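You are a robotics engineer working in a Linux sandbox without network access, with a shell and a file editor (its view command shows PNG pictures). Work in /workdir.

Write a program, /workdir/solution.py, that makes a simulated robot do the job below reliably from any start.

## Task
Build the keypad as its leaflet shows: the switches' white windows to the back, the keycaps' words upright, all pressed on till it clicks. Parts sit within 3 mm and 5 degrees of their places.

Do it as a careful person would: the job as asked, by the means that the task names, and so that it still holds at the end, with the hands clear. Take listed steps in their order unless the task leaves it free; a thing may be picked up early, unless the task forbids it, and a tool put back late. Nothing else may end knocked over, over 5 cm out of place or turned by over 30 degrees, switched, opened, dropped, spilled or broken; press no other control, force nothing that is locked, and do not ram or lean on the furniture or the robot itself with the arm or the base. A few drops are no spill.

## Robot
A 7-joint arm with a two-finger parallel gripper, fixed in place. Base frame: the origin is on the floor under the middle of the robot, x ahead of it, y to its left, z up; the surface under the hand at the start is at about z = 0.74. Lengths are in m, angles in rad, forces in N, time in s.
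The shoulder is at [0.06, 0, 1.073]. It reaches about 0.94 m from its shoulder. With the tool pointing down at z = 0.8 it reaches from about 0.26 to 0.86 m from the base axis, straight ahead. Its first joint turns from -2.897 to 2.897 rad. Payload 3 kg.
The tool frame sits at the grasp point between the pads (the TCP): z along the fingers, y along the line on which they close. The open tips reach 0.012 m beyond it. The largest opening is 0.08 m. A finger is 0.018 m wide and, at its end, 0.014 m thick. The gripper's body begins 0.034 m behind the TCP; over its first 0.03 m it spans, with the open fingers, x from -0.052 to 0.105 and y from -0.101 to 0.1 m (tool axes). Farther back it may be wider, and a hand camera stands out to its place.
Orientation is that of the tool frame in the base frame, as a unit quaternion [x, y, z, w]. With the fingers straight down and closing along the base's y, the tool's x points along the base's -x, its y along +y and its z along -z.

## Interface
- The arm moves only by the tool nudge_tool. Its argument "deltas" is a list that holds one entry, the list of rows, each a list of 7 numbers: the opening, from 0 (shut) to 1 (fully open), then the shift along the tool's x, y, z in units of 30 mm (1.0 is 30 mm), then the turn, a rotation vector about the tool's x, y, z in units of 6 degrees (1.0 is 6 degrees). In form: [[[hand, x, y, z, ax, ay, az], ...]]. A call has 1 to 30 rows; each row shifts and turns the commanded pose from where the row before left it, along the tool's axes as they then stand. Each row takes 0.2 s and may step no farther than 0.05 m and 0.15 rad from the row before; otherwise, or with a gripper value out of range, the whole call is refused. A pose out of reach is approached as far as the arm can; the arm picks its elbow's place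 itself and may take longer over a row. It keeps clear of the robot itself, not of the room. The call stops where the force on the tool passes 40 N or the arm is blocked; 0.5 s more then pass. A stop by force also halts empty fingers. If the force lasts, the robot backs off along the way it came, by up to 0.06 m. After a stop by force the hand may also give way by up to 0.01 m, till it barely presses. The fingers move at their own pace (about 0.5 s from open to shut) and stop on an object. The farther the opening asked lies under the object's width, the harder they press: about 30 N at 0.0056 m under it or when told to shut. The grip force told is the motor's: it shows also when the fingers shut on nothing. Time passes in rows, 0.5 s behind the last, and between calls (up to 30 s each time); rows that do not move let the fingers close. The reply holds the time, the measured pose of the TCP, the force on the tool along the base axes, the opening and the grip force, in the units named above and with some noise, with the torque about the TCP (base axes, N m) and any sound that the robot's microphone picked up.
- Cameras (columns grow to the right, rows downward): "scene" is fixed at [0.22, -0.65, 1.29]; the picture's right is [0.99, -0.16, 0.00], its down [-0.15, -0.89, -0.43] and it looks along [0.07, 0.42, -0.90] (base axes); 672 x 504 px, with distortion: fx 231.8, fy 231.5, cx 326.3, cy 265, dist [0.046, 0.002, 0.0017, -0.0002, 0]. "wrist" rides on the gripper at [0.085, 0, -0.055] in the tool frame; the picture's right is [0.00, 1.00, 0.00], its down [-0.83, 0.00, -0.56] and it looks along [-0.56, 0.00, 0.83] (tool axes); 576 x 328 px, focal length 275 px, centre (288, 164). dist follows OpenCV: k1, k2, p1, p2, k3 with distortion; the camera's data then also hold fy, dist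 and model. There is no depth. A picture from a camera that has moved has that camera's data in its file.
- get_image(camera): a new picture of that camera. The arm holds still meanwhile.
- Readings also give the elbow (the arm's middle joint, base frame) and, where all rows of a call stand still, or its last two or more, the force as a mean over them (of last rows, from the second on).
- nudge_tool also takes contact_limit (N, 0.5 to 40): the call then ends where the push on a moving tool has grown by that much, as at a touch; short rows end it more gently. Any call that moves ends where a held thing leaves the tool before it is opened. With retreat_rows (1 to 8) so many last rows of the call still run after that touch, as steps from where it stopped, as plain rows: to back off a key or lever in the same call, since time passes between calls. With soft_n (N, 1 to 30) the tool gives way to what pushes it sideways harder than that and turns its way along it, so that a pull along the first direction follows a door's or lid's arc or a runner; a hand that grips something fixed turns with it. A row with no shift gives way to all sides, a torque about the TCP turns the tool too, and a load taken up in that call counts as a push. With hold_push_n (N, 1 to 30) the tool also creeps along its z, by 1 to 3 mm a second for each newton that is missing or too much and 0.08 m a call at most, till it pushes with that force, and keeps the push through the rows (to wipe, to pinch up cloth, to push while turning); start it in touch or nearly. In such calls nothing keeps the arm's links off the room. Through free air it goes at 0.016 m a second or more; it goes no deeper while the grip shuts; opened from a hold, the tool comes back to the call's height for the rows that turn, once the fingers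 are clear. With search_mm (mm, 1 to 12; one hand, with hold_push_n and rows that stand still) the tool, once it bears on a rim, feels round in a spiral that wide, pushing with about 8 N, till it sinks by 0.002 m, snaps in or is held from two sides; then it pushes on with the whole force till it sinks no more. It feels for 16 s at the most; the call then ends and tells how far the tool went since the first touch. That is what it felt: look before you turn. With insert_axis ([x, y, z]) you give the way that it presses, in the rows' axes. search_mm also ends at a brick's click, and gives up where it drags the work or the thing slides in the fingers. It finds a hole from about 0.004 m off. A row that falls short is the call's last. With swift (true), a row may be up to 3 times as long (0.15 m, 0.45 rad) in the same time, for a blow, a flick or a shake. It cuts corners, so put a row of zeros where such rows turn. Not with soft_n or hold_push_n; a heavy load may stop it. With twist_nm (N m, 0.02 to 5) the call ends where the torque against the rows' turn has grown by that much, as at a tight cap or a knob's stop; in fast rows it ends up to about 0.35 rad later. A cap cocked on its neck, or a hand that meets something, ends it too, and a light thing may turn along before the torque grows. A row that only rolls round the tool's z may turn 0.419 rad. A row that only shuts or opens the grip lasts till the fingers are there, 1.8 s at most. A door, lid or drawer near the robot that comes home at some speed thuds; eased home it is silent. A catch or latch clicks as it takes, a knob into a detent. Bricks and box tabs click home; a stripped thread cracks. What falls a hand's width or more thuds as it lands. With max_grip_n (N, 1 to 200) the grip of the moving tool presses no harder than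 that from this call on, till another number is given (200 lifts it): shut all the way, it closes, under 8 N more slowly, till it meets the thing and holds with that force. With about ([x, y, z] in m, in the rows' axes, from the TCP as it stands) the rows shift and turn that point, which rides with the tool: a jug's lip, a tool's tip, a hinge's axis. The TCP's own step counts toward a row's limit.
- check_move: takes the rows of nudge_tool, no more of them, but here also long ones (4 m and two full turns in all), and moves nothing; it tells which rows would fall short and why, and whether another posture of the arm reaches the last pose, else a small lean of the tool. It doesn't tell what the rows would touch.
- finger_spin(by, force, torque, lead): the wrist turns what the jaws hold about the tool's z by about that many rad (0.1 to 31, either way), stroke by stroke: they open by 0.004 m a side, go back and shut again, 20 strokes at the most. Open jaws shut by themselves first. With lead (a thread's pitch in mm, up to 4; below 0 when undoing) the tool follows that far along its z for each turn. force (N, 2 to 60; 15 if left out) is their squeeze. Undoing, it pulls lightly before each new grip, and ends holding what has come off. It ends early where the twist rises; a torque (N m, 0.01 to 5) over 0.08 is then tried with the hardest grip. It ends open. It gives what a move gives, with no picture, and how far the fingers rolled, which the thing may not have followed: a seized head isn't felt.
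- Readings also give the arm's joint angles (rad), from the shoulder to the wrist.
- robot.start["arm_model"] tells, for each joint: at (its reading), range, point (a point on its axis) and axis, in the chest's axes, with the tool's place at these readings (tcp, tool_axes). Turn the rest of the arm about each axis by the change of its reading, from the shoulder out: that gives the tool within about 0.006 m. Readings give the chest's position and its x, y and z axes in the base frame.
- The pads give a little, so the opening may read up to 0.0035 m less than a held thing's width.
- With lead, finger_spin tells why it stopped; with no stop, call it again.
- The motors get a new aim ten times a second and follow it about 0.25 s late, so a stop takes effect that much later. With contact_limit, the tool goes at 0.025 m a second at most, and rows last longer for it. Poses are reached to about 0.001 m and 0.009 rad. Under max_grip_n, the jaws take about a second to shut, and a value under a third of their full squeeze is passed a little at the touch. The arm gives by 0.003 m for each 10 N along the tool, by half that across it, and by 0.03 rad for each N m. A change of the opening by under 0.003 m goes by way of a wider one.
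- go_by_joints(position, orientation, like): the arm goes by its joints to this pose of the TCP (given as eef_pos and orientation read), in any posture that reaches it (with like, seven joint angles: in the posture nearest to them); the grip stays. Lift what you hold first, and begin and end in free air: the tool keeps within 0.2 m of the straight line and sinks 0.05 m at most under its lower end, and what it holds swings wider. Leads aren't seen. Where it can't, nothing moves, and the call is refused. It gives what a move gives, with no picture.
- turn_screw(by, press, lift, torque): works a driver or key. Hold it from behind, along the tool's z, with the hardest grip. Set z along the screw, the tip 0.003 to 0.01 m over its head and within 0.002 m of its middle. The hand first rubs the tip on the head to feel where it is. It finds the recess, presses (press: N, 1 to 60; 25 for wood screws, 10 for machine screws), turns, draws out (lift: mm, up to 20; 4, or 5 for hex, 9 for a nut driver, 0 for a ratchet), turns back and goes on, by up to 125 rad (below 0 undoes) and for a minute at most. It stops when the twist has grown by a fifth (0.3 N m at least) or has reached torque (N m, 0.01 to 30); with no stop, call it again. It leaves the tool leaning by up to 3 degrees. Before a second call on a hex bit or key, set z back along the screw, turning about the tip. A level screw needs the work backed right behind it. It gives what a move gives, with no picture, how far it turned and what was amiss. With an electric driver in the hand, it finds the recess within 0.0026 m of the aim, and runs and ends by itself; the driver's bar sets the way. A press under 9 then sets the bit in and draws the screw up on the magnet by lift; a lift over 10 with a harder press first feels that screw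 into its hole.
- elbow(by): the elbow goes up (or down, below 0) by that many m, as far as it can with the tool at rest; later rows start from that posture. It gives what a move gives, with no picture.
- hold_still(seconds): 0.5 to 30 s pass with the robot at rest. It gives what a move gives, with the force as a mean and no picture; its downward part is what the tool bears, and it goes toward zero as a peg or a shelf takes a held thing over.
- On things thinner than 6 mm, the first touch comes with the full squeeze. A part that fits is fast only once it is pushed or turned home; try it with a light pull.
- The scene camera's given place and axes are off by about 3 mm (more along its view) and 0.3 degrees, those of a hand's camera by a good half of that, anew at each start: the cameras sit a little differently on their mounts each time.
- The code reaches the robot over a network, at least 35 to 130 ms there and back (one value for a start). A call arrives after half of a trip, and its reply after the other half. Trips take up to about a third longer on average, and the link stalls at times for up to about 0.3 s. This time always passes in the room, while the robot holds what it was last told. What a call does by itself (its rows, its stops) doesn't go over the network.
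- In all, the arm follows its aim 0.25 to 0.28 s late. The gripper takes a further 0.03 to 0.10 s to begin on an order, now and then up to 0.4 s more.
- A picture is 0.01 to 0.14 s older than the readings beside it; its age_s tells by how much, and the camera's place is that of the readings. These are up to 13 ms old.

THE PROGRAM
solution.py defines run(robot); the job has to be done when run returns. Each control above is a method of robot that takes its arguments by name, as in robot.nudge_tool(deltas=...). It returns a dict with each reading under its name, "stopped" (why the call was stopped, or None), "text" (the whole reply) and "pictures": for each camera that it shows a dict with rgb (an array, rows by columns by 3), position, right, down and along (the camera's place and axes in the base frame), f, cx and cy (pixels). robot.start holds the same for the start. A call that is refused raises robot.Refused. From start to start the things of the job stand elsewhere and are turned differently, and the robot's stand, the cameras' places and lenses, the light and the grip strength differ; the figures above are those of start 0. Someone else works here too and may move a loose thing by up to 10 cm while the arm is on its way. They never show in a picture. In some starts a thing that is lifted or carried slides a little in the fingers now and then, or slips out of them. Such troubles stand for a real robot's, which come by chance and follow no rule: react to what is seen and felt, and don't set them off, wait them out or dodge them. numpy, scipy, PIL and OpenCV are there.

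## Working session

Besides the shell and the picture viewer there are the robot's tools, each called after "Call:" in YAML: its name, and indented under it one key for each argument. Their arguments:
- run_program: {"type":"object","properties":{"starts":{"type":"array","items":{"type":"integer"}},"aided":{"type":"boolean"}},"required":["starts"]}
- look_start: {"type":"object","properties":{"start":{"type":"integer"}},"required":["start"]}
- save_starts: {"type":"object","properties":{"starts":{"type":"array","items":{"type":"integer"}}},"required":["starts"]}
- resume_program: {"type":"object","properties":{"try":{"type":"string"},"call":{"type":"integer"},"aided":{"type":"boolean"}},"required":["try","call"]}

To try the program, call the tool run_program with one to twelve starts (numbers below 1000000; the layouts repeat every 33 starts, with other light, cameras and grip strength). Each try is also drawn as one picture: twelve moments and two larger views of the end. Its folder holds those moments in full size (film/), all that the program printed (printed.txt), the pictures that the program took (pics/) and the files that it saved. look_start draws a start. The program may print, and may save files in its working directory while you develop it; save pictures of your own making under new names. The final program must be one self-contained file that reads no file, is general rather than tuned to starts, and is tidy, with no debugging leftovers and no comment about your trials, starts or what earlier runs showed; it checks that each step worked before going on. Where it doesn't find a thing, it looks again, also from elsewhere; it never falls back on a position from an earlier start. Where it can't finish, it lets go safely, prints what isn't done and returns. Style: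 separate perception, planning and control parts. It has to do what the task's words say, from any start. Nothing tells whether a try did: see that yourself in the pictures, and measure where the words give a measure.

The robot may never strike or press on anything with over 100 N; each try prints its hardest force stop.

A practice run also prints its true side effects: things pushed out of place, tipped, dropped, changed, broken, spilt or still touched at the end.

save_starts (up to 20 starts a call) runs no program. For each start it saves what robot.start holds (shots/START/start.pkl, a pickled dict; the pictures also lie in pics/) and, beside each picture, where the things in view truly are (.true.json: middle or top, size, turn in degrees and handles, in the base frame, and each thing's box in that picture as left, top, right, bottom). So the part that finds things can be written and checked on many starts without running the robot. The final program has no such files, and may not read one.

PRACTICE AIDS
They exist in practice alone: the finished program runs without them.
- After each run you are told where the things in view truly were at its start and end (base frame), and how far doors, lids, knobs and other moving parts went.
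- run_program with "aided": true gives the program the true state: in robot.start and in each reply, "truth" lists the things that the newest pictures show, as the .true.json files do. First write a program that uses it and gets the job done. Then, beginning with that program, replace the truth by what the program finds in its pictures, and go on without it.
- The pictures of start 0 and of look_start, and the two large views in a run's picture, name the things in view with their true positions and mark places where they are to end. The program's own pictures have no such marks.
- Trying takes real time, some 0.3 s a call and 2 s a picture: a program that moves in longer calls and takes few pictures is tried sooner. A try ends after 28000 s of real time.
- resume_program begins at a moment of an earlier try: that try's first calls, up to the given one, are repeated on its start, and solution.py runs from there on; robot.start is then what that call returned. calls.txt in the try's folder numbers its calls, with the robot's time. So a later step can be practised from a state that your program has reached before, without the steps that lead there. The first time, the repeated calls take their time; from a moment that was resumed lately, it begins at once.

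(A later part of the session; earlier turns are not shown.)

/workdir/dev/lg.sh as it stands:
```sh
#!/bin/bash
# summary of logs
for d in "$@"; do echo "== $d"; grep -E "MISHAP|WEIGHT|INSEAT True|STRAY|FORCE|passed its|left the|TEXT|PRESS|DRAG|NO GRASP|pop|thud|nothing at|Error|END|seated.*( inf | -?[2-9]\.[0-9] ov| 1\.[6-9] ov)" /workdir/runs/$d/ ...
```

```bash
cd /workdir && cat src/32_parts.py
```

```text
def level_grid(frame, xs, ys, cell):
    """Points in rows and columns on the plane of a frame."""
    return apply(frame, np.stack(np.meshgrid(np.arange(*xs, cell), np.arange(*ys, cell), [0]), -1)[:, :, 0])


def from_above(views, grid, material):
    """For each view: how much a grid's points look like a material, and whether it shows them."""
    return np.array([(view.sample(view.project(grid), view.likeness(material)),
                      view.sample(view.project(grid), np.float32(view.clear))) for view in views]).swapaxes(0, 1)


def find_leaflet(views, frame):
    """The pose of the leaflet's foot: where, behind the keypad, the bench stops showing."""
    foot = np.ones((24, 240), np.float32)
    foot[8:, 15:-15], foot[14:, :15], foot[14:, -15:] = -1, 0, 0
    best = (-np.inf, None)
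    for yaw in np.arange(-6, 6.1, 1.5) * DEG:
        trial = frame @ turned(Z * yaw)
        grid = level_grid(trial, (-0.36, 0.36), (0.13, 0.4), 2 * MM)
        bench, shown = from_above(views, grid, "bench")
        _, match, _, (column, row) = cv2.minMaxLoc(cv2.matchTemplate((bench * shown).max(0) - 0.25, foot, cv2.TM_CCORR))
        best = max(best, (match, pose_of(grid[row + 8, column + 120], trial[:3, :3])), key=lambda pair: pair[0])
    return best[1]


def floor_heights(views, grid, without=()):
    """The heights of bench, trays and other things on a grid; NaN where no view shows it.

    Shapes to do without are replaced by the floor around them.
    """
    levels = {"bench": 0, "cream": TRAY_HEIGHT}
    cell = np.linalg.norm(grid[0, 1] - grid[0, 0])
    free = np.array([view.clear & ~view.covered(without, 3) for view in views])
    floors = {material: free & [view.likeness(material) > 0.5 for view in views] for material in levels}

    def votes(masks, level):
        return sum(view.sample(view.project(grid + level * Z), np.float32(mask)) for view, mask in zip(views, masks))

    def wide(mask, least):
        return cv2.morphologyEx(np.uint8(mask), cv2.MORPH_OPEN, disc(least / cell)) > 0

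    heights = np.full(grid.shape[:2], np.nan)
    for material, level in reversed(levels.items()):
        heights[wide(votes(floors[material], level) > 0.5, 5 * MM)] = level
    other = wide((votes(free, 0) > 0.5) & np.isnan(heights), 7 * MM)
    for level in (9 * MM, 9 * MM + TRAY_HEIGHT):          # the floor shows under a switch, which stands on its pin
        other |= wide(votes(free & ~floors["bench"] & ~floors["cream"], level) > 0.6 * votes(free, level) + 0.1, 8 * MM)
    if not np.isnan(heights).all():
        heights = heights[tuple(ndimage.distance_transform_edt(np.isnan(heights), return_distances=False, return_indices=True))]
    heights[cv2.dilate(np.uint8(other), disc(5 * MM / cell)) > 0] = CLUTTER_HEIGHT
    return np.where(votes([view.clear for view in views], 0) > 0.5, heights + BENCH, np.nan)


def spots(kind, views, grid, rises):
    """Where on a grid, raised by one of some heights, the views show a blob like a part's: (strength, place)."""
    width = kind.radius / np.linalg.norm(grid[0, 1] - grid[0, 0])
    sums, counts = np.zeros((2, len(rises), *grid.shape[:2]))
    for view in views:
        shown = np.float32(view.clear & ~view.ignored)
        layer = np.maximum.reduce([view.likeness(kind.looks[material][0]) for material in kind.looks
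                                   if kind.looks[material][0] in (*HUES, "black", "white", "steel")])
        layer = cv2.morphologyEx(layer, cv2.MORPH_OPEN, np.ones((4, 4))) * shown
        for index, rise in enumerate(rises):
            pixels = view.project(grid + rise * Z)
            weight = ramp(cv2.GaussianBlur(view.sample(pixels, shown), (0, 0), width / 2), 0.5, 0.9)
            level = view.sample(pixels, layer)
            sums[index] += weight * (cv2.GaussianBlur(level, (0, 0), width / 2) - cv2.GaussianBlur(level, (0, 0), 1.5 * width))
            counts[index] += weight
    strength = sums / (counts + 0.3)
    best = strength.max(0)
    peaks = np.argwhere((best == ndimage.maximum_filter(best, int(3 * width))) & (best > 0.06))
    return sorted(((best[row, column], grid[row, column] + rises[strength[:, row, column].argmax()] * Z)
                   for row, column in peaks), key=lambda spot: -spot[0])


@cache
def skin(kind):
    """A part's surface by its materials: the pieces' middles and weighted normals."""
    points, normals, materials = kind.shape.patches(1.25 * MM if kind.small else 4 * MM)
    return [(material, points[materials == material], weight * normals[materials == material])
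            for material, (_, weight) in kind.looks.items()]


def skyward(poses, eyes, normals):
    """For each pose and piece of a shiny part: whether it mirrors the grey ceiling to the eye, from 0 to 1."""
    rays, ups, normals = -unit(eyes), poses[:, 2, :3], unit(normals)
    return ramp((rays * ups).sum(1, keepdims=True) - 2 * (rays @ normals.T) * (ups @ normals.T), -0.2, 0.3)


def ribbing(material, relative, grain):
    """How well the grain on a knob, in poses relative to the camera, agrees with ribs along its knurl and plain ends."""
    axes, middles = relative[:, :3, 2], relative[:, :3, 3]
    x, y = unit(axes[:, :2] - middles[:, :2] * axes[:, 2:] / middles[:, 2:]).T[..., None]
    return grain[..., 0] * (x * x - y * y) + grain[..., 1] * 2 * x * y if material == "knurl" else -np.linalg.norm(grain, axis=2)


def overlap(kind, poses, views):
    """For each pose of a part: how much of its picture agrees with the views' colours, and how large that is."""
    total, whole = np.zeros(len(poses)), 0
    for view in views:
        relative = inverse(view.pose) @ poses
        eyes = -np.einsum("nji,nj->ni", relative[:, :3, :3], relative[:, :3, 3])
        for material, points, normals in skin(kind):
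            local = points @ relative[:, :3, :3].mT + relative[:, None, :3, 3]
            pixels = view.focal * local[..., :2] / local[..., 2:] + view.centre
            areas = np.maximum(eyes @ normals.T - (points * normals).sum(1), 0) / local[..., 2] ** 3
            evidence = view.sample(pixels, view.evidence(kind.looks[material][0]))
            if kind is KNOB_KIND:
                areas *= skyward(poses, eyes, normals) + 0.05
                evidence += 0.7 * ribbing(material, relative, view.sample(pixels, view.grain))
            total += (areas * evidence).sum(1)
            whole += areas.sum(1)
    return total, whole


def share_shown(kind, pose, views):
    """The overlap of one pose, from -1 to 1."""
    total, whole = overlap(kind, pose[None], views)
    return total[0] / whole[0]


def lowest(shape, poses):
    return (poses[..., 2, :3] @ shape.corners.T).min(-1) + poses[..., 2, 3]


def agreement(kind, poses, views):
    """The overlap, less what a pose loses by sinking into the bench."""
    total, whole = overlap(kind, poses, views)
    return total - whole * ramp(BENCH - lowest(kind.shape, poses), 0.5 * MM, 8 * MM)


@cache
def attitudes(kind):
    """Rotations that cover, in steps of some 15 degrees, the ways in which a part may lie."""
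    step, steepest = (15 * DEG, np.pi) if kind.small else (10 * DEG, 25 * DEG)
    return np.array([turn(Z * yaw) @ turn(X * tilt) @ turn(Z * spin)
                     for tilt in np.arange(0, steepest + 1e-6, step)
                     for yaw in np.arange(0, 2 * np.pi, step) if tilt or not yaw
                     for spin in np.arange(0, 2 * np.pi / kind.folds, step)])


def variants(kind, pose):
    """The poses that give a part the same outline."""
    if kind is KNOB_KIND:
        return [pose, pose @ turned(X * np.pi)]
    return [pose @ turned(Z * 2 * np.pi * k / kind.folds) for k in range(kind.folds)]


def distinct(kind, poses, scores, count):
    """The best-scoring poses of those that differ clearly from each other."""
    chosen, scores = [], scores.copy()
    while len(chosen) < count and scores.max() > -np.inf:
        chosen.append(poses[scores.argmax()])
        alike = poses[:, :3, 2] @ chosen[-1][:3, 2] > np.cos(14 * DEG)
        spin = np.arctan2(*(poses[:, :3, 0] @ chosen[-1][:3, 1::-1]).T)
        scores[alike & (np.abs(wrapped(spin * kind.folds)) / kind.folds < 14 * DEG)] = -np.inf
    return np.array(chosen)


def climbed(kind, poses, views, freedom, rounds=10, tries=24):
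    """Improves each pose's overlap by random steps that grow ever smaller."""
    random = np.random.default_rng(0)
    for size in np.geomspace(1, 0.2, rounds):
        steps = random.normal(size=(len(poses), tries, 6)) * size * freedom * np.repeat([kind.radius / 12, 6 * DEG], 3)
        steps[:, 0] = 0
        moves = np.tile(np.eye(4), (len(poses), tries, 1, 1))
        moves[..., :3, :3] = Rotation.from_rotvec(steps[..., 3:].reshape(-1, 3)).as_matrix().reshape(-1, tries, 3, 3)
        moves[..., :3, 3] = steps[..., :3]
        trials = poses[:, None] @ moves
        scores = agreement(kind, trials.reshape(-1, 4, 4), views).reshape(-1, tries)
        poses = trials[np.arange(len(poses)), scores.argmax(1)]
    return poses, scores.max(1)


def merit(kind, fit, views):
    """How well a fitted pose explains the views by edges, colours and marks, and how likely it is."""
    marks = word_match(kind.word, fit.pose, views) if kind.word else bore_match(fit.pose, views) / 2 if kind is KNOB_KIND else 0
    return (fit.score + 0.7 * share_shown(kind, fit.pose, views) + 0.4 * marks
            - ramp(BENCH - lowest(kind.shape, fit.pose), 0.8 * MM, 8 * MM) - 0.06 * ramp(tilt_of(fit.pose), 0, 6 * DEG))


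def locate(kind, views, place, hiding=()):
    """The pose of a part that lies about a place, and its edge score."""
    tumbled = np.array([pose for axes in attitudes(kind) for pose in variants(kind, pose_of(place, axes))[:1 if kind.word else 4]])
    tumbled[:, 2, 3] += np.maximum(BENCH - lowest(kind.shape, tumbled), 0)
    level = tumbled[tumbled[:, 2, 2] > 0.999]
    level[:, 2, 3] -= lowest(kind.shape, level)
    offsets = np.linspace(-0.6, 0.6, 7) * kind.radius
    groups = [(tumbled, RIGID, 22, 5)] + [
        (np.array([shifted(pose, (x, y, BENCH + floor)) for pose in level for x in offsets for y in offsets]), ON_LEVEL, 2, 1)
        for floor in (0, TRAY_HEIGHT, RAIL_HEIGHT)]
    fits = []
    for poses, freedom, many, few in groups:
        poses = distinct(kind, poses, agreement(kind, poses, views), many)
        for pose in distinct(kind, *climbed(kind, poses, views, freedom), few):
            for variant in variants(kind, pose):
                loose = LEVEL if kind.small and freedom is ON_LEVEL else RIGID
                fit = fit_shape(kind.shape, variant, views, (4, 3, 2, 1.5), loose, hiding=hiding)
                if kind.small and loose is RIGID and tilt_of(fit.pose) < 8 * DEG:
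                    fit = fit_shape(kind.shape, levelled(fit.pose), views, (2, 1.5), LEVEL, hiding=hiding)
                fits.append(fit)
    return max(fits, key=lambda fit: merit(kind, fit, views))


LETTER_WIDTHS = {"I": 0.28, "J": 0.56, "L": 0.61, "T": 0.61, "E": 0.67, "P": 0.67, "S": 0.67, "Y": 0.67, "O": 0.78, "W": 0.94}
WORD_CELL = 0.125 * MM


@cache
def lettering(word):
    """A word as it stands on its keycap, seen from above."""
    widths = [LETTER_WIDTHS.get(letter, 0.72) for letter in word]
    size, letters = WORD_LENGTH / WORD_CELL / (sum(widths) - 0.08), []
    for letter, width in zip(word, widths):
        ink = cv2.putText(np.zeros((160, 160), np.uint8), letter, (20, 130), cv2.FONT_HERSHEY_SIMPLEX, 4, 255, 18)
        left, top, across, down = cv2.boundingRect(ink)
        ink = cv2.resize(ink[top:top + down, left:left + across], (int(100 * width) - 10, 70), interpolation=cv2.INTER_AREA)
        letters.append(np.pad(ink, ((15, 15), (5, 5))))
    line = cv2.resize(np.pad(np.hstack(letters), ((0, 0), (10, 10))), None, fx=size / 100, fy=size / 100, interpolation=cv2.INTER_AREA)
    return line.astype(np.float32) * (-1 if word in DARK_WORDS else 1)


def word_match(word, pose, views):
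    """How well a keycap's top shows its word upright."""
    ink = lettering(word)
    half = (np.array(ink.shape[::-1]) + 8) / 2 * WORD_CELL
    top = level_grid(shifted(pose, CAP_TOP * pose[:3, 2]), (-half[0], half[0]), (-half[1], half[1]), WORD_CELL)[::-1]
    matches, weights = [0], [1e-3]
    for view in views:
        pixels, towards = view.project(top), view.pose[:3, 3] - pose[:3, 3]
        if unit(towards) @ pose[:3, 2] > 0.3 and view.sample(pixels, np.float32(view.clear)).min() > 0.5:
            scale = np.linalg.norm([pixels[0, 8] - pixels[0, 0], pixels[8, 0] - pixels[0, 0]], axis=1) / 8
            blurred = cv2.GaussianBlur(ink, (0, 0), sigmaX=0.75 / scale[0], sigmaY=0.75 / scale[1])
            matches.append(cv2.matchTemplate(view.sample(pixels).mean(2), blurred, cv2.TM_CCOEFF_NORMED).max())
            weights.append(scale.prod() ** 2 * 1e4)
    return np.average(matches, weights=weights)


def bore_match(pose, views):
    """How surely a knob's ends show the bore at its bottom and none at its top, from -1 to 1."""
    signs, weights = [0], [0.05]
    square_round = level_grid(np.eye(4), (-6 * MM, 6.1 * MM), (-6 * MM, 6.1 * MM), 0.5 * MM)
    radii = np.linalg.norm(square_round, axis=2)
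    for view, side in itertools.product(views, (-1, 1)):
        facing = side * unit(view.pose[:3, 3] - pose[:3, 3]) @ pose[:3, 2]
        pixels = view.project(apply(pose, square_round + side * KNOB_END * Z))
        if facing > 0.25 and view.sample(pixels, np.float32(view.clear)).min() > 0.5:
            seen = np.log(view.sample(pixels).mean(2) + 30)
            middle, rim = seen[radii < 3.5 * MM], seen[(radii > 4.5 * MM) & (radii < 7 * MM)]
            marked = ramp(np.sqrt(np.mean((middle - rim.mean()) ** 2)) - rim.std(), 0.02, 0.08)
            signs.append(side * (1 - 2 * marked) - 2 * ramp(rim.std(), 0.08, 0.2))
            weights.append(facing ** 2)
    return np.average(signs, weights=weights)


def roughness(shape, pose, views):
    """By what share the brightness typically changes from pixel to pixel within a shape's outline."""
    slopes = [np.hypot(*np.gradient(np.log(view.rgb.mean(2) + 30)))[cv2.erode(np.uint8(view.covered([(shape, pose)], 0)), disc(5)) > 0]
              for view in views]
    return np.median(np.concatenate([*slopes, [0]])) * views[0].camera.blur


def conviction(kind, fit, views):
    """Above 1 where the views leave no doubt of a part and of the way it is turned; below 0 where it is something else."""
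    signs = [(fit.score - 0.25) / 0.2, (share_shown(kind, fit.pose, views) + 0.1) / 0.3]
    if kind.word:
        signs.append((0.135 - roughness(kind.shape, fit.pose, views)) / 0.045)
    if tilt_of(fit.pose) < 10 * DEG:
        own, *others = (merit(kind, Fit(pose, fit_shape(kind.shape, pose, views, (1.5,), FIXED).score), views)
                        for pose in variants(kind, fit.pose))
        signs.append(0.3 + (own - max(others, default=0)) / 0.05)
        if kind.word:
            signs.append((word_match(kind.word, fit.pose, views) - 0.35) / 0.25)
    elif kind is KNOB_KIND:
        signs.append((fit.score - 0.37) / 0.17)
    elif kind.double:
        signs.append((fit.score - locate(kind.double, views, fit.pose[:3, 3]).score) / 0.08)
    return min(signs)


def fit_at_seat(step, keypad, count, views):
    """The fit of a step's part in or just over its seat on the keypad, so many steps on; None if it is not there."""
    others = [(other.kind.shape, keypad @ other.seat) for other in STEPS[:count] if other is not step and other.kind.small
              and np.linalg.norm((other.seat - step.seat)[:3, 3]) < 0.04 and other.seat[2, 3] >= step.seat[2, 3]]
    freedom = np.array([2e-4, 2e-4, 1, 0.02, 0.02, 0.02])
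    fit = fit_shape(step.kind.shape, keypad @ step.seat, views, (6, 4, 3, 2, 1.5), freedom, hiding=others)
    return fit if fit.score > 0.28 and share_shown(step.kind, fit.pose, views) > 0.2 else None


def rise_of(step, keypad, count, views):
    """How far from the level of its seat the views show a step's part; infinite if it is not there."""
    fit = fit_at_seat(step, keypad, count, views)
    return abs(fit.pose[2, 3] - (keypad @ step.seat)[2, 3]) if fit else np.inf
```

```bash
cd /workdir && cat src/55_scout.py; W=190 dev/lg.sh 053_start85 | head -60
```

```text
@dataclass
class Sighting:
    kind: Kind
    fit: Fit
    views: list


class Scout:
    """Takes the camera round to find the keypad and the parts."""

    SURVEY = [(0.17, -0.26, 15), (-0.04, -0.26, 15), (-0.24, -0.24, 15), (-0.24, -0.02, 0), (-0.04, -0.02, 0), (0.17, -0.02, 0)]
    AROUND_KEYPAD = [(90, 10, 0.17, 25), (0, 34, 0.15, 0), (90, 40, 0.13, 0), (180, 34, 0.15, 0), (180, 10, 0.17, 25)]
    AT_KEYPAD = [(90, 38, 0.125, 0), (90, 8, 0.15, 20), (90, 22, 0.135, 0)]

    def __init__(self, arm):
        self.arm, self.kinematics = arm, arm.kinematics
        self.place = None
        self.overview, self.close_ups, self.leads = [], [], {}
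        self.latest = self.tidy = None        # the keypad's pose and views of it: the newest, and those of the last finished step
        self.other_ways = itertools.cycle([(0.1, -0.08, 60), (-0.12, 0.05, 120), (0, 0.05, 90)])

    def look_from(self, pose):
        self.arm.straighten(self.place.airspace())
        self.arm.open_to(FULL_OPENING)
        self.arm.travel(self.place.airspace(), pose)
        return self.arm.picture()

    def look_at(self, target, facing, slant, height, pitch=0.0):
        """A view of a target from as near to a facing (against the keypad's x) as the arm manages; all angles in degrees."""
        facings = heading(self.place.keypad[:3, 0]) + (facing + np.array([0, 15, -15, 30, -30, 50, -50, 75, -75])) * DEG
        poses = np.array([viewpoint(target, facing, slant * DEG, height, pitch * DEG) for facing in facings])
        good = self.kinematics.solve(poses)[1] & (self.place.airspace().gaps(poses, hand_points(FULL_OPENING)) > 0)
        return [self.look_from(poses[good.argmax()])] if good.any() else []

    def seek_keypad(self, shape):
        """Sweeps the bench from high above till the keypad shows."""
        bearing, best = self.kinematics.polar(self.arm.pose)[0], Fit(np.eye(4))
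        for distance, height in ((0.42, 1.02), (0.34, 1.02), (0.52, 1.06)):
            for trial in sorted(np.arange(-60, 61, 30) * DEG, key=lambda trial: abs(trial - 0.6 * bearing)):
                self.arm.through(self.kinematics.sweep(self.arm.pose, self.kinematics.from_polar(trial, distance, height, 0, 0, 0)), rest=3)
                fit = find_base(self.arm.picture(), shape)
                if fit.score > best.score and np.hypot(*fit.pose[:2, 3]) < 0.85:
                    best = fit
                if best.score > 0.62:
                    return best.pose
            if best.score > 0.5:
                return best.pose
        raise Mishap("the keypad's base is not to be seen")

    def look_over(self, right=0.0, back=0.0, facing=90):
        """Takes a new overview of the bench."""
        self.overview = [view for x, y, pitch in self.SURVEY
                         for view in self.look_at(apply(self.place.frame, (x + right, y + back, 0)), facing, 0, 0.29, pitch)]
        self.leads = {}

    def look_at_keypad(self, specs):
        return [view for spec in specs for view in self.look_at(self.place.keypad[:3, 3], *spec)]

    def get_bearings(self):
        """Finds the base, calibrates the camera on it and surveys the bench."""
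        camera = self.arm.camera
        camera.mount = GIVEN_MOUNT
        self.place = Workplace(self.seek_keypad(BASE))
        views = self.look_at_keypad(self.AROUND_KEYPAD)
        if not views:
            raise Mishap("the base is out of reach")
        camera.note_blur(views)
        fit = refind(BASE, self.place.keypad, views, np.repeat([2 * MM, 3e-3], 3))
        if fit.score < 0.55:
            raise Mishap("the base does not show where it was seen")
        place = self.place = Workplace(fit.pose)
        self.look_over()
        camera.note_colours(self.overview[:3], self.overview[-3:])
        place.note_floor(self.overview, place.bounds, 0)
        place.note_tall(find_leaflet(self.overview[3:], place.frame))
        self.take_stock()
        self.tidy = self.latest

    def take_stock(self):
        """Checks where the keypad is, and marks what is known in the newest views."""
        place = self.place
        views = self.look_at_keypad(self.AT_KEYPAD[:2])
        if not self.follow_keypad(views, place.done):
            self.regain_keypad(views)
            views = self.look_at_keypad(self.AT_KEYPAD[:2])
        for view in self.overview:
            view.ignored = view.covered(place.fixtures)
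        self.latest, self.close_ups = (place.keypad, views), []
        if self.tidy:
            for view, earlier in zip(views, self.tidy[1]):
                view.ignored = ~changes(view, place.keypad, earlier, self.tidy[0])
                self.close_ups.append(view)

    def survey(self, *way):
        self.look_over(*way)
        self.take_stock()
        self.place.note_floor(self.overview, self.place.bounds, 0)

    def note_progress(self):
        self.place.done += 1
        if not STEPS[self.place.done - 1].kind.small:
            with suppress(Mishap):
                self.survey()
        self.tidy, self.close_ups = self.latest, []

    def follow_keypad(self, views, count, least_change=0.0, hiding=()):
        """Brings the pose of the keypad, so many steps on, up to date; returns whether the views show it."""
        place = self.place
        if not views:
            return False
        fit = fit_shape(keypad_shape(count), place.keypad, views, (6, 4, 3, 2, 1.5), ON_LEVEL, hiding=hiding)
        change = np.linalg.norm(step_between(place.keypad, fit.pose)[[0, 1, 5]] * (1, 1, 0.07))
        shown = fit.score > 0.3 + 0.1 * ramp(change, 0.7 * MM, 2 * MM)
        if shown and change > least_change:
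            place.keypad = fit.pose
        return shown

    def regain_keypad(self, views):
        """Finds the keypad again if it has been moved; if it is only covered, its pose stays."""
        place, shape = self.place, keypad_shape(self.place.done)
        rough = [fit for fit in (find_base(view, shape) for view in views + self.overview)
                 if fit.score > 0.3 and np.linalg.norm(fit.pose[:3, 3] - place.keypad[:3, 3]) < 0.2]
        for pose in [fit.pose for fit in sorted(rough, key=lambda fit: -fit.score)[:3]] + [place.keypad]:
            views = self.look_at(pose[:3, 3], *self.AT_KEYPAD[2])
            fit = refind(shape, pose, views) if views else Fit(pose)
            if fit.score > 0.48:
                place.keypad = fit.pose
                return

    def inspect(self, steps, count):
        """Looks at the keypad, so many steps on, from more sides if in doubt; returns how far some steps' parts are from home."""
        views, rises = [], np.full(len(steps), np.inf)
        for specs in (self.AT_KEYPAD[:2], self.AT_KEYPAD[2:]):
            views += self.look_at_keypad(specs)
            if self.follow_keypad(views, count):
                rises = np.array([rise_of(step, self.place.keypad, count, views) for step in steps])
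                if (rises < SEAT_PLAY).all():
                    break
        self.latest = self.place.keypad, views
        return rises

    def shows_in_seat(self, step):
        """Whether the last survey showed the next step's part standing in its seat, turned the right way."""
        fit = self.close_ups and fit_at_seat(step, self.place.keypad, self.place.done + 1, self.close_ups)
        return bool(fit) and conviction(step.kind, fit, self.close_ups) > 0.6

    def leads_for(self, kind):
        """The places, likeliest first, at which the last survey showed something like a part of this kind."""
        if kind not in self.leads:
            grid = level_grid(self.place.frame, (-0.56, 0.4), (-0.34, 0.4), kind.radius / 5)
            found = spots(kind, self.overview, grid, np.array([6, 11, 16]) * MM)
            leads = [spot for strength, spot in found if strength > 0.1 and self.place.is_open(spot)]
            self.leads[kind] = sorted(leads, key=self.place.is_aside)[:sum(step.kind is kind for step in STEPS) + 4]
        return self.leads[kind]

    def examine(self, kind, lead, least_belief, close_ups=()):
        """Looks closely at a place from several sides, adding to close-ups of the keypad; a sighting if such a part lies there."""
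        place, views, reach = self.place, list(close_ups), (3.5 if kind.small else 2.6) * kind.radius
        for last in (False, False, False, True)[bool(views):]:
            pose = plan_view(self.kinematics, place.airspace(), lead, kind.small, [heading(-view.tool[:3, 0]) for view in views])
            if pose is None:
                return None
            view = self.look_from(pose)
            view.ignored = view.covered(place.fixtures) & ~view.covered([(kind.envelope, pose_of(lead))] if close_ups else [])
            views.append(view)
            grid = level_grid(pose_of((*lead[:2], BENCH)), (-reach, reach), (-reach, reach), kind.radius / 10)
            rises = lead[2] - BENCH + (np.arange(-12, 13, 2) * MM if len(views) > 1 else np.zeros(1))
            near = [(strength - 0.1 * np.hypot(*(spot - lead)[:2]) / kind.radius, spot)
                    for strength, spot in spots(kind, views, grid, np.maximum(rises, 4 * MM))]
            if not near:
                return None
            lead = max(near, key=lambda pair: pair[0])[1]
            if len(views) > 1:
                fit = locate(kind, views, lead, place.fixtures[:1])
                belief = -1 if place.is_fitted(fit.pose) else conviction(kind, fit, views)
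                if belief > 1 or belief > least_belief and last and not place.is_aside(lead):
                    place.note_floor(views, fit.pose[:3, 3], kind.radius + 0.06, [(kind.shape, fit.pose)])
                    return Sighting(kind, fit, views)
                if belief < 0:
                    return None
        return None

    def find_stray(self, kind, least_belief):
        """A sighting of a part that has come to lie on or by the keypad since the last step was done."""
        views, self.close_ups = self.close_ups, []
        grid = level_grid(pose_of((*self.place.keypad[:2, 3], BENCH), self.place.keypad[:3, :3]), (-0.12, 0.12), (-0.07, 0.07), kind.radius / 10)
        sightings = (self.examine(kind, lead, least_belief, views) for _, lead in spots(kind, views, grid, np.arange(6, 58, 3) * MM)[:2])
        return next(filter(None, sightings), None)

    def find(self, kind):
        """Follows the leads, and surveys the bench from elsewhere when they run out."""
        for again, least_belief in enumerate((0.6, 0.5, 0.35)):
            if again:
                self.survey(*next(self.other_ways))
            sighting, leads = self.find_stray(kind, least_belief), self.leads_for(kind)
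            while leads and not sighting:
                sighting = self.examine(kind, leads.pop(0), least_belief)
            if sighting:
                return sighting
        raise Mishap(f"no {kind.name} is to be seen")

    def expect(self, kind, place):
        self.leads_for(kind).insert(0, place)
== 053_start85
[  59  114s p29] MISHAP no board is to be seen [0.5982, 0.0971, 0.8217] w 0.0797
[ 110  216s p52] MISHAP no board is to be seen [0.5998, 0.0954, 0.8206] w 0.0797
[ 160  306s p76] MISHAP no board is to be seen [0.6007, 0.0965, 0.8219] w 0.0797
[ 210  402s p99] MISHAP no board is to be seen [0.5972, 0.0961, 0.8205] w 0.0797
[ 262  503s p122] MISHAP no board is to be seen [0.5997, 0.0936, 0.8215] w 0.0797
[ 313  594s p146] MISHAP no board is to be seen [0.6009, 0.0949, 0.8203] w 0.0797
[ 362  688s p169] MISHAP no board is to be seen [0.5987, 0.0954, 0.8216] w 0.0797
[ 413  789s p192] MISHAP no board is to be seen [0.6004, 0.0955, 0.8203] w 0.0797
[ 463  877s p216] MISHAP no board is to be seen [0.5992, 0.0951, 0.8226] w 0.0797
[ 515  976s p239] MISHAP no board is to be seen [0.6009, 0.0935, 0.8214] w 0.0797
[ 518  984s p239] END real 769
search 0 picks 0 surveys 30 joints 8
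```

```bash
cd /workdir && cat src/42_place.py src/41_plan.py; diff bak/src_039/55_scout.py src/55_scout.py | head -60
```

```text
class Workplace:
    """What is known of the bench: the keypad and its progress, the floor round it and what stands tall."""

    TRAVEL_LEVEL = BENCH + 55 * MM

    def __init__(self, keypad):
        self.keypad, self.done = keypad, 0
        self.frame = pose_of((*keypad[:2, 3], BENCH), keypad[:3, :3])
        self.bounds = apply(self.frame, [(-0.7, -0.36, 0), (0.6, 0.5, 0)])
        self.floor = Relief(self.frame, BENCH + CLUTTER_HEIGHT)
        self.tall = Relief(self.frame, BENCH)
        self.leaflet = None

    @property
    def fixtures(self):
        return [(keypad_shape(self.done), self.keypad)] + [(LEAFLET, self.leaflet)] * (self.leaflet is not None)

    def seat(self, step):
        return self.keypad @ step.seat

    def is_fitted(self, pose):
        """Whether a pose is that of a small part already put in."""
        return any(step.kind.small and np.linalg.norm((self.seat(step) - pose)[:3, 3]) < 6 * MM for step in STEPS[:self.done])

    def is_open(self, point):
        """Whether a point is over the bench and not over the leaflet."""
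        return self.tall.under(point) < BENCH + LOW_CLUTTER / 2

    def is_aside(self, point):
        """Whether a point is so far to the right that what lies there may belong to the next workplace."""
        return apply(inverse(self.frame), point)[0] > 0.3

    def note_floor(self, views, points, margin, without=()):
        """Brings the floor round some points up to date."""
        slices, places = self.floor.window(points, margin)
        heights = floor_heights(views, places, [*without, self.fixtures[0]])
        self.floor.heights[slices] = np.where(np.isnan(heights), self.floor.heights[slices], heights)

    def note_tall(self, leaflet):
        """Keeps the hand off the leaflet, off whatever stands in line with it, and off walls beside the bench."""
        self.leaflet = leaflet
        slices, places = self.floor.window(apply(self.frame, [(-1, -1, 0), (1, 1, 0)]), 0)
        covered = self.floor.heights > BENCH + 1 * MM
        wide = cv2.morphologyEx(np.uint8(covered), cv2.MORPH_OPEN, np.ones((70, 70))) > 0
        behind = apply(inverse(leaflet), places)[..., 1]
        regions = ndimage.label(wide)[0]
        self.tall.heights[wide] = BENCH + np.maximum(behind * LEAFLET_SLOPE, LOW_CLUTTER * (regions == regions[0, 0]))[wide]
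        shown = np.flatnonzero((self.floor.heights < BENCH + 1 * MM).sum(1) > 30)
        self.tall.heights[:shown[0]] = self.tall.heights[shown[-1]:] = BENCH + 1
        self.tall.add(LEAFLET, leaflet, 1 * MM)

    def obstacles(self, clutter=CLUTTER_HEIGHT):
        """The relief of everything, with things of unknown height taken to be so high."""
        floor = np.where(self.floor.heights > BENCH + CLUTTER_HEIGHT - 1 * MM, BENCH + clutter, self.floor.heights)
        return self.tall.copy(floor).add(*self.fixtures[0])

    def airspace(self):
        return self.tall.copy(self.TRAVEL_LEVEL)


class Relief:
    """The height of whatever stands on the bench, on a grid round the keypad's first place."""

    CELL, HALF = 1 * MM, 750

    def __init__(self, frame, height):
        self.frame, self.heights = frame, np.full((2 * self.HALF,) * 2, height, np.float32)

    def cells(self, points):
        local = apply(inverse(self.frame), points)[..., :2]
        return np.clip(np.rint(local / self.CELL).astype(int) + self.HALF, 0, 2 * self.HALF - 1)

    def window(self, points, margin):
        """The slices of the grid that hold some points, and the places of their cells."""
        cells, margin = self.cells(points).reshape(-1, 2), int(margin / self.CELL)
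        slices = tuple(map(slice, np.maximum(cells.min(0) - margin, 0), np.minimum(cells.max(0) + margin + 1, 2 * self.HALF)))
        return slices, apply(self.frame, np.stack([*((np.mgrid[slices] - self.HALF) * self.CELL), 0 * self.heights[slices]], -1))

    def under(self, points):
        return self.heights[tuple(np.moveaxis(self.cells(points), -1, 0))]

    def copy(self, least=0.0):
        return Relief(self.frame, np.maximum(self.heights, least))

    def add(self, shape, pose, margin=1 * MM):
        """Raises the relief to a shape at its pose, grown by a margin."""
        slices, places = self.window(apply(pose, shape.corners), margin)
        above = places.reshape(-1, 3) + Z
        tops = above[:, 2] - np.concatenate([shape.cast(eyes, -pose[2:3, :3])[0] for eyes in
                                             np.array_split(apply(inverse(pose), above), 1 + len(above) // 4000)])
        tops = ndimage.maximum_filter(tops.reshape(places.shape[:2]), 2 * int(margin / self.CELL) + 1)
        self.heights[slices] = np.maximum(self.heights[slices], tops)
        return self

    def gaps(self, poses, points):
        """For each pose of the tool: how far the lowest of its points stays above the relief."""
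        poses = np.reshape(poses, (-1, 4, 4))
        points = points @ poses[:, :3, :3].mT + poses[:, None, :3, 3]
        return (points[..., 2] - self.under(points)).min(1)


def viewpoint(target, facing, slant, height, pitch=0.0):
    """The tool's pose from which the camera, at a height over a target, sees it at a slant from the plumb."""
    axes = tool_down(facing) @ turn(Y * pitch)
    eye = target + turn(Z * facing) @ (-height * np.tan(slant), 0, height)
    return pose_of(eye - axes @ GIVEN_MOUNT[:3, 3], axes)


def plan_view(kinematics, relief, place, small, facings):
    """A pose for a close look at a place, from another side than those already used; None if there is none."""
    outward, poses, costs = heading(place - kinematics.shoulder), [], []
    heights, best_slant = ((0.122, 0.15, 0.19), 32 if facings else 16) if small else ((0.2, 0.25), 28)
    for twist, slant, height, pitch in itertools.product(range(-105, 196, 15), (16, 28, 36, 44, 52), heights, (0, -12, -24)):
        if slant + pitch < 45:
            poses.append(viewpoint(place, outward + twist * DEG, slant * DEG, height, pitch * DEG))
            apart = min((abs(wrapped(outward + twist * DEG - facing)) for facing in facings), default=np.pi) / DEG
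            costs.append(abs(slant - best_slant) / 10 - pitch / 12 + height / 0.03 + abs(twist) / 90 + max(80 - apart, 0) / 15)
    poses = np.array(poses)[np.argsort(costs)]
    poses = poses[relief.gaps(poses, hand_points(FULL_OPENING)) > 3 * MM]
    for first in range(0, len(poses), 200):
        reached = kinematics.solve(poses[first:first + 200])[1]
        if reached.any():
            return poses[first + reached.argmax()]
    return None


def plan_last_look(keypad, seated, small):
    """The tool's pose beside the keypad, turned as at a seat, from which the camera sees both the seat and the held part."""
    if not small:
        return shifted(seated, 0.11 * Z - 0.125 * keypad[:3, 1])
    pose = shifted(seated, 40 * MM * Z - 45 * MM * seated[:3, 0])
    back = apply(inverse(keypad), pose[:3, 3])[1]
    return shifted(pose, (np.copysign(65 * MM, back) - back) * keypad[:3, 1])


def plan_route(kinematics, relief, start, end, points):
    """Poses that lead up from one pose, along clear of the relief and down to another; None if there are none."""
    tops = [shifted(pose, Z * np.clip(2 * MM - gap, 0, 0.07)) for pose, gap in zip((start, end), relief.gaps([start, end], points))]
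    least = min(2 * MM, *relief.gaps(tops, points)) - 1 * MM
    best = (np.inf, None)
    for farthest, rise in ((1, 0), (1, 0.015), (1, 0.04), (0.72, 0.015), (0.66, 0.04), (0.58, 0.08), (0.5, 0.14)):
        vias = [kinematics.from_polar(bearing, min(distance, farthest), height + rise, *rest)
                for bearing, distance, height, *rest in map(kinematics.polar, tops)]
        stops = [tops[0], *vias, tops[1]] if rise else tops
        poses = np.array([pose for pair in itertools.pairwise(stops) for pose in kinematics.sweep(*pair)[1:]])
        if best[0] and relief.gaps(poses, points).min() >= least:
            strained = np.count_nonzero(~kinematics.solve(poses)[1][:-1])
            best = min(best, (strained, [tops[0], *poses, end]), key=lambda pair: pair[0])
    return best[1]


def plan_straightening(kinematics, relief, pose, joints):
    """A pose to which the arm can swing by its joints, clear of the relief, to get its elbow upright; None if there is none."""
    bearing, distance, height, *rest = kinematics.polar(pose)
    for farthest, rise in ((1, 0.03), (0.65, 0.08), (0.5, 0.15)):
        target = kinematics.from_polar(bearing, min(distance, farthest), min(height + rise, 1.05), *rest)
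        upright, fits = kinematics.solve(target)
        if fits[0] and relief.gaps(kinematics.forward(np.linspace(joints, upright[0], 20))[0], hand_points(FULL_OPENING)).min() > 0:
            return target
    return None


@dataclass
class Grasp:
    hold: Hold
    grip: np.ndarray                  # the tool in the hold's frame, once the pads have squared the part up
    tool: np.ndarray                  # the tool in the room, as the fingers close
    opening: float
    mounts: bool                      # whether the part can go straight to its seat


def both_ways(*values):
    return np.array([0, *(sign * value for value in values for sign in (1, -1))], float)


def best_rest(kind, hold, grip):
    """The turn about the closing line at which a part is best set down with the hand clear of the bench, and its cost."""
    corners, hand = apply(inverse(hold.frame), kind.shape.corners), apply(grip, REST_POINTS)
    for tilt, cost in kind.rests.items():
        for angle in (tilt * DEG, -tilt * DEG):
            up = np.array([-np.sin(angle), 0, np.cos(angle)])
            if (hand @ up).min() > (corners @ up).min() + 0.5 * MM:
                return angle, cost
    return None, np.inf


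def grips(kind, hold, pose):
    """The ways to lay the pads on a hold whose frame is at a pose: (cost, grip, whether it mounts the part)."""
    aside = np.arange(-12, 13, 3) * MM if hold.length < 0.02 else np.arange(-60, 61, 15) * MM
    for flip, pitch in itertools.product((0, np.pi), np.arange(-180, 180, 6) * DEG):
        axes = tool_down(flip) @ turn(Y * pitch)
        if (pose[:3, :3] @ axes)[2, 2] > -np.cos(52 * DEG):
            continue
        if pitch == 0 and (abs(pose[2, 1]) < np.sin(5 * DEG) or not kind.small):
            for offset, (rank, tips) in itertools.product(hold.places, enumerate(hold.tips)):
                yield abs(offset) / 0.012 + rank - 10, pose_of((offset, 0, tips + TIP), axes), True
        across, along = hold.face @ axes[:, 0], hold.face @ axes[:, 2]
        for offset, depth in itertools.product(aside, np.array([0, 1.5, 3, 4.5, 6, 8]) * MM):
            under = hold.face[(np.abs(across - offset) < PAD_WIDTH / 2 - 0.5 * MM) & (along < depth - 0.5 * MM)]
            grip = pose_of(hold.middle + axes @ (offset, 0, depth - TIP), axes)
            if len(under) >= 8 and depth - (under @ axes[:, 2]).min() > 1.6 * MM and grip[2, 3] + TIP * axes[2, 2] - abs(axes[2, 0]) * PAD_WIDTH / 2 > hold.deepest:
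                lopsided = abs(under[:, 0].mean()) / (0.2 * hold.length) + np.linalg.norm(hold.frame[:3, 3]) / 0.04
                yield (2 * max(1 - len(under) / 36, 0) + lopsided + 0.5 * abs(offset) / aside.max()
                       + best_rest(kind, hold, grip)[1]), grip, False


def grasp_options(kind, hold, pose):
    """Grasps by a hold, also such that meet the part askew or off its middle and right it as they shut: (cost, grasp)."""
    frame = pose @ hold.frame
    ways = [way for way in grips(kind, hold, frame) if way[0] < np.inf]
    wide, boxy = hold.width > 0.03, kind.small and kind.folds == 4
    rolls = both_ways(2, 4, 5.5) if wide else both_ways(6, 12, 18) if kind.small else both_ways(6)
    skews, slides = both_ways(10, 20) if boxy else both_ways(), both_ways(4, 8.5) if wide else both_ways()
    for roll, skew, slide in itertools.product(rolls * DEG, skews * DEG, slides * MM):
        lean = frame @ turned(X * roll + Z * skew, hold.middle) @ pose_of(Y * slide)
        deeper = pose_of(Z * (hold.width / 2 + abs(slide)) * abs(np.sin(roll)))
        spread = hold.width + hold.length * abs(np.sin(skew)) + 2 * abs(slide)
        awkward = abs(roll) / (5 * DEG) + abs(skew) / (8 * DEG) + abs(slide) / (4 * MM)
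        if abs(lean[2, 1]) > np.sin(24 * DEG) or abs(roll) > 7 * DEG and abs(lean[2, 1]) > abs(frame[2, 1]):
            continue
        for cost, grip, mounts in ways:
            if not (mounts and (roll or skew)):
                tool = lean @ grip @ deeper
                cost += awkward + np.arccos(min(-tool[2, 2], 1)) / (40 * DEG)
                for margin, penalty in ((7 * MM, 0), (4 * MM, 1)):
                    if spread + margin <= FULL_OPENING:
                        yield cost + penalty, Grasp(hold, grip @ deeper, tool, spread + margin, mounts)


def plan_grasp(kinematics, relief, kind, pose, seat, failed=()):
    """The best grasp that the arm reaches with the hand clear of the relief, if possible unlike failed ones; None if there is none."""
    options = sorted((option for hold in kind.holds for option in grasp_options(kind, hold, pose)), key=lambda option: option[0])
    best = (25, None)
    for first in range(0, len(options), 1000):
        if options[first][0] > best[0]:
            break
        costs, grasps = map(np.array, zip(*options[first:first + 1000]))
        tools, openings = np.array([grasp.tool for grasp in grasps]), np.array([grasp.opening for grasp in grasps])
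        costs[~kinematics.within_reach(tools)] = np.inf
        for tool in failed:
            costs += 8 * ((np.linalg.norm(tools[:, :3, 3] - tool[:3, 3], axis=1) < 6 * MM) & (np.abs(tools[:, :3, 1] @ tool[:3, 1]) > 0.97))
        for opening in np.unique(openings):
            alike = np.flatnonzero((openings == opening) & (costs < best[0]))
            if len(alike):
                gaps = relief.gaps(tools[alike], hand_points(opening, grasps[alike[0]].hold.width))
                costs[alike] += np.where(gaps < 0.5 * MM, np.inf, 2 * ramp(gaps, 2 * MM, 0.5 * MM))
        for index in np.array_split(np.argsort(costs), 10):
            index = index[costs[index] < best[0]]
            if len(index):
                seated = [seat @ grasp.grip if grasp.mounts else grasp.tool for grasp in grasps[index]]
                index = index[kinematics.solve(tools[index])[1] & kinematics.solve(seated)[1]]
            if len(index):
                best = (costs[index[0]], grasps[index[0]])
    return best[1]


def best_stroke(kinematics, relief, kind, pose):
    """The shift along the bench that best brings a part within reach and away from other things."""
    corners, inward = apply(pose, kind.shape.corners), unit((kinematics.shoulder - pose[:3, 3]) * (1, 1, 0))
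    ring = pose[:3, 3] + np.c_[circle(2 * kind.radius + 0.03, count=36), np.zeros(36)]

    def drawback(stroke):
        blocked = ramp(relief.under(corners + stroke).max() - corners[:, 2].min(), 1 * MM, 4 * MM)
        crowded = np.mean(relief.under(ring + stroke) > corners[:, 2].min() + 3 * MM)
        return 2 * blocked + 4 * crowded + max(np.hypot(*(pose[:3, 3] + stroke - kinematics.shoulder)[:2]) - 0.72, 0) / 0.01

    return min((turn(Z * angle * DEG) @ inward * (0.02 if kind.small else 0.028) for angle in range(0, 360, 20)), key=drawback)


def plan_drag(kinematics, relief, kind, pose):
    """The poses between which the shut fingertips, bearing on a part's top, draw it aside; None if there are none."""
    outward, stroke = heading(pose[:3, 3] - kinematics.shoulder), best_stroke(kinematics, relief, kind, pose)
    top = np.r_[pose[:2, 3], apply(pose, kind.shape.corners)[:, 2].max()] if kind.small else pose[:3, 3] - stroke / 2
    ends = np.array([(x, y, TIP) for x in np.array([-0.5, 0.5]) * PAD_WIDTH for y in (-FINGER_THICKNESS, FINGER_THICKNESS)])
    ways = itertools.product(np.arange(5, 51, 5) * DEG, both_ways(15, 30, 45, 60, 75, 90) * DEG, np.arange(0, 360, 15) * DEG)
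    axes = np.array([turn(Z * (outward + side)) @ turn(-Y * lean) @ tool_down(twist) for lean, side, twist in
                     sorted(ways, key=lambda way: way[0] + 0.3 * abs(way[1]) + 0.6 * abs(np.sin(2 * way[2])))])
    levels = axes[:, 2] @ ends.T
    starts = np.array([pose_of(top - rotation @ ends[level < level.min() + 0.1 * MM].mean(0), rotation) for rotation, level in zip(axes, levels)])
    for offset in (0 * Z, 10 * MM * Z, stroke):
        poses = pose_of(offset) @ starts
        starts = starts[kinematics.within_reach(poses) & (relief.gaps(poses, hand_points(0)) > -1 * MM)]
        if not len(starts):
            return None
    good = kinematics.solve(pose_of(10 * MM * Z) @ starts)[1] & kinematics.solve(starts)[1] & kinematics.solve(pose_of(stroke) @ starts)[1]
    return (starts[good.argmax()], shifted(starts[good.argmax()], stroke)) if good.any() else None


def prising(hold, grip, share=1.0):
    """The tool's move, in its own frame, that levers a held board up about the end with the socket."""
    return inverse(hold.frame @ grip) @ turned(-Y * share * 32 * DEG, SOCKET_END) @ hold.frame @ grip


def plan_set_down(kinematics, relief, kind, hold, grip, prise=False):
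    """The tool's pose for setting a held part down on free bench, turned as on the keypad; None if there is none."""
    hand = hand_points(hold.width + 6 * MM, hold.width)
    rest = turned(Y * (best_rest(kind, hold, grip)[0] or 0)) @ inverse(hold.frame) @ pose_of(-SOCKET_END * prise / 2)
    rest[2, 3] -= min(lowest(kind.shape, rest), apply(rest @ hold.frame @ grip, hand)[:, 2].min() - 0.5 * MM)
    rest[:2, 3] -= inverse(hold.frame)[:2, 3] * (not kind.small)
    slices, places = relief.window(apply(relief.frame, [(-0.45, -0.3, 0), (0.3, 0.15, 0)]), 0)
    room = ndimage.distance_transform_edt(np.pad(relief.heights[slices] < BENCH + 2 * MM, 1))[1:-1, 1:-1] * relief.CELL
    places, room = places[::15, ::15].reshape(-1, 3), room[::15, ::15].ravel()
    needed = 0.03 if kind.small else 0.14 if prise else 0.1
    costs = (np.abs(np.linalg.norm((places - kinematics.shoulder)[:, :2], axis=1) - 0.52) / 0.05
             + np.linalg.norm(places - relief.frame[:3, 3], axis=1) / 0.15
             + 8 * ramp(room, needed + 0.025, needed / 2) + 2 * ramp(room, 0.12, 0.05))
    yaws = heading(relief.frame[:3, 0]) + heading(hold.frame[:3, 0]) + np.array(sorted(range(-180, 180, 15), key=abs)) * DEG
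    corners = apply(inverse(hold.frame @ grip), kind.shape.corners)
    for place in places[np.argsort(costs)[:150:3]]:
        tools = np.array([pose_of(place, turn(Z * yaw)) @ rest @ hold.frame @ grip for yaw in yaws])
        good = relief.gaps(tools, corners) > -1 * MM
        for poses in [tools, tools @ prising(hold, grip)][:1 + prise]:
            good &= kinematics.solve(poses)[1] & (relief.gaps(poses, hand) > 0)
        if good.any():
            return tools[good.argmax()]
    return None
67c67,70
<         fit = refind(BASE, self.place.keypad, views, np.repeat([2 * MM, 3e-3], 3)) if views else Fit(None)
---
>         if not views:
>             raise Mishap("the base is out of reach")
>         camera.note_blur(views)
>         fit = refind(BASE, self.place.keypad, views, np.repeat([2 * MM, 3e-3], 3))
111c114,116
<         if fit.score > 0.4 and np.linalg.norm(step_between(place.keypad, fit.pose)[[0, 1, 5]] * (1, 1, 0.07)) > least_change:
---
>         change = np.linalg.norm(step_between(place.keypad, fit.pose)[[0, 1, 5]] * (1, 1, 0.07))
>         shown = fit.score > 0.3 + 0.1 * ramp(change, 0.7 * MM, 2 * MM)
>         if shown and change > least_change:
113c118
<         return fit.score > 0.4
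---
>         return shown
149,151c154,155
<             aside = lambda spot: ramp(apply(inverse(self.place.frame), spot)[0], 0.27, 0.31)
<             ranked = sorted(((strength - 0.2 * aside(spot), spot) for strength, spot in found), key=lambda pair: -pair[0])
<             self.leads[kind] = [spot for strength, spot in ranked[:sum(step.kind is kind for step in STEPS) + 3] if strength > 0.1]
---
>             leads = [spot for strength, spot in found if strength > 0.1 and self.place.is_open(spot)]
>             self.leads[kind] = sorted(leads, key=self.place.is_aside)[:sum(step.kind is kind for step in STEPS) + 4]
154c158
<     def examine(self, kind, lead, close_ups=()):
---
>     def examine(self, kind, lead, least_belief, close_ups=()):
174c178
<                 if belief > 1 or belief > 0.6 and last:
---
>                 if belief > 1 or belief > least_belief and last and not place.is_aside(lead):
181c185
<     def find_stray(self, kind):
---
>     def find_stray(self, kind, least_belief):
185c189
<         sightings = (self.examine(kind, lead, views) for _, lead in spots(kind, views, grid, np.arange(6, 58, 3) * MM)[:2])
---
>         sightings = (self.examine(kind, lead, least_belief, views) for _, lead in spots(kind, views, grid, np.arange(6, 58, 3) * MM)[:2])
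190c194
<         for again in range(3):
---
>         for again, least_belief in enumerate((0.6, 0.5, 0.35)):
193c197
<             sighting, leads = self.find_stray(kind), self.leads_for(kind)
---
>             sighting, leads = self.find_stray(kind, least_belief), self.leads_for(kind)
195c199
<                 sighting = self.examine(kind, leads.pop(0))
---
>                 sighting = self.examine(kind, leads.pop(0), least_belief)
```

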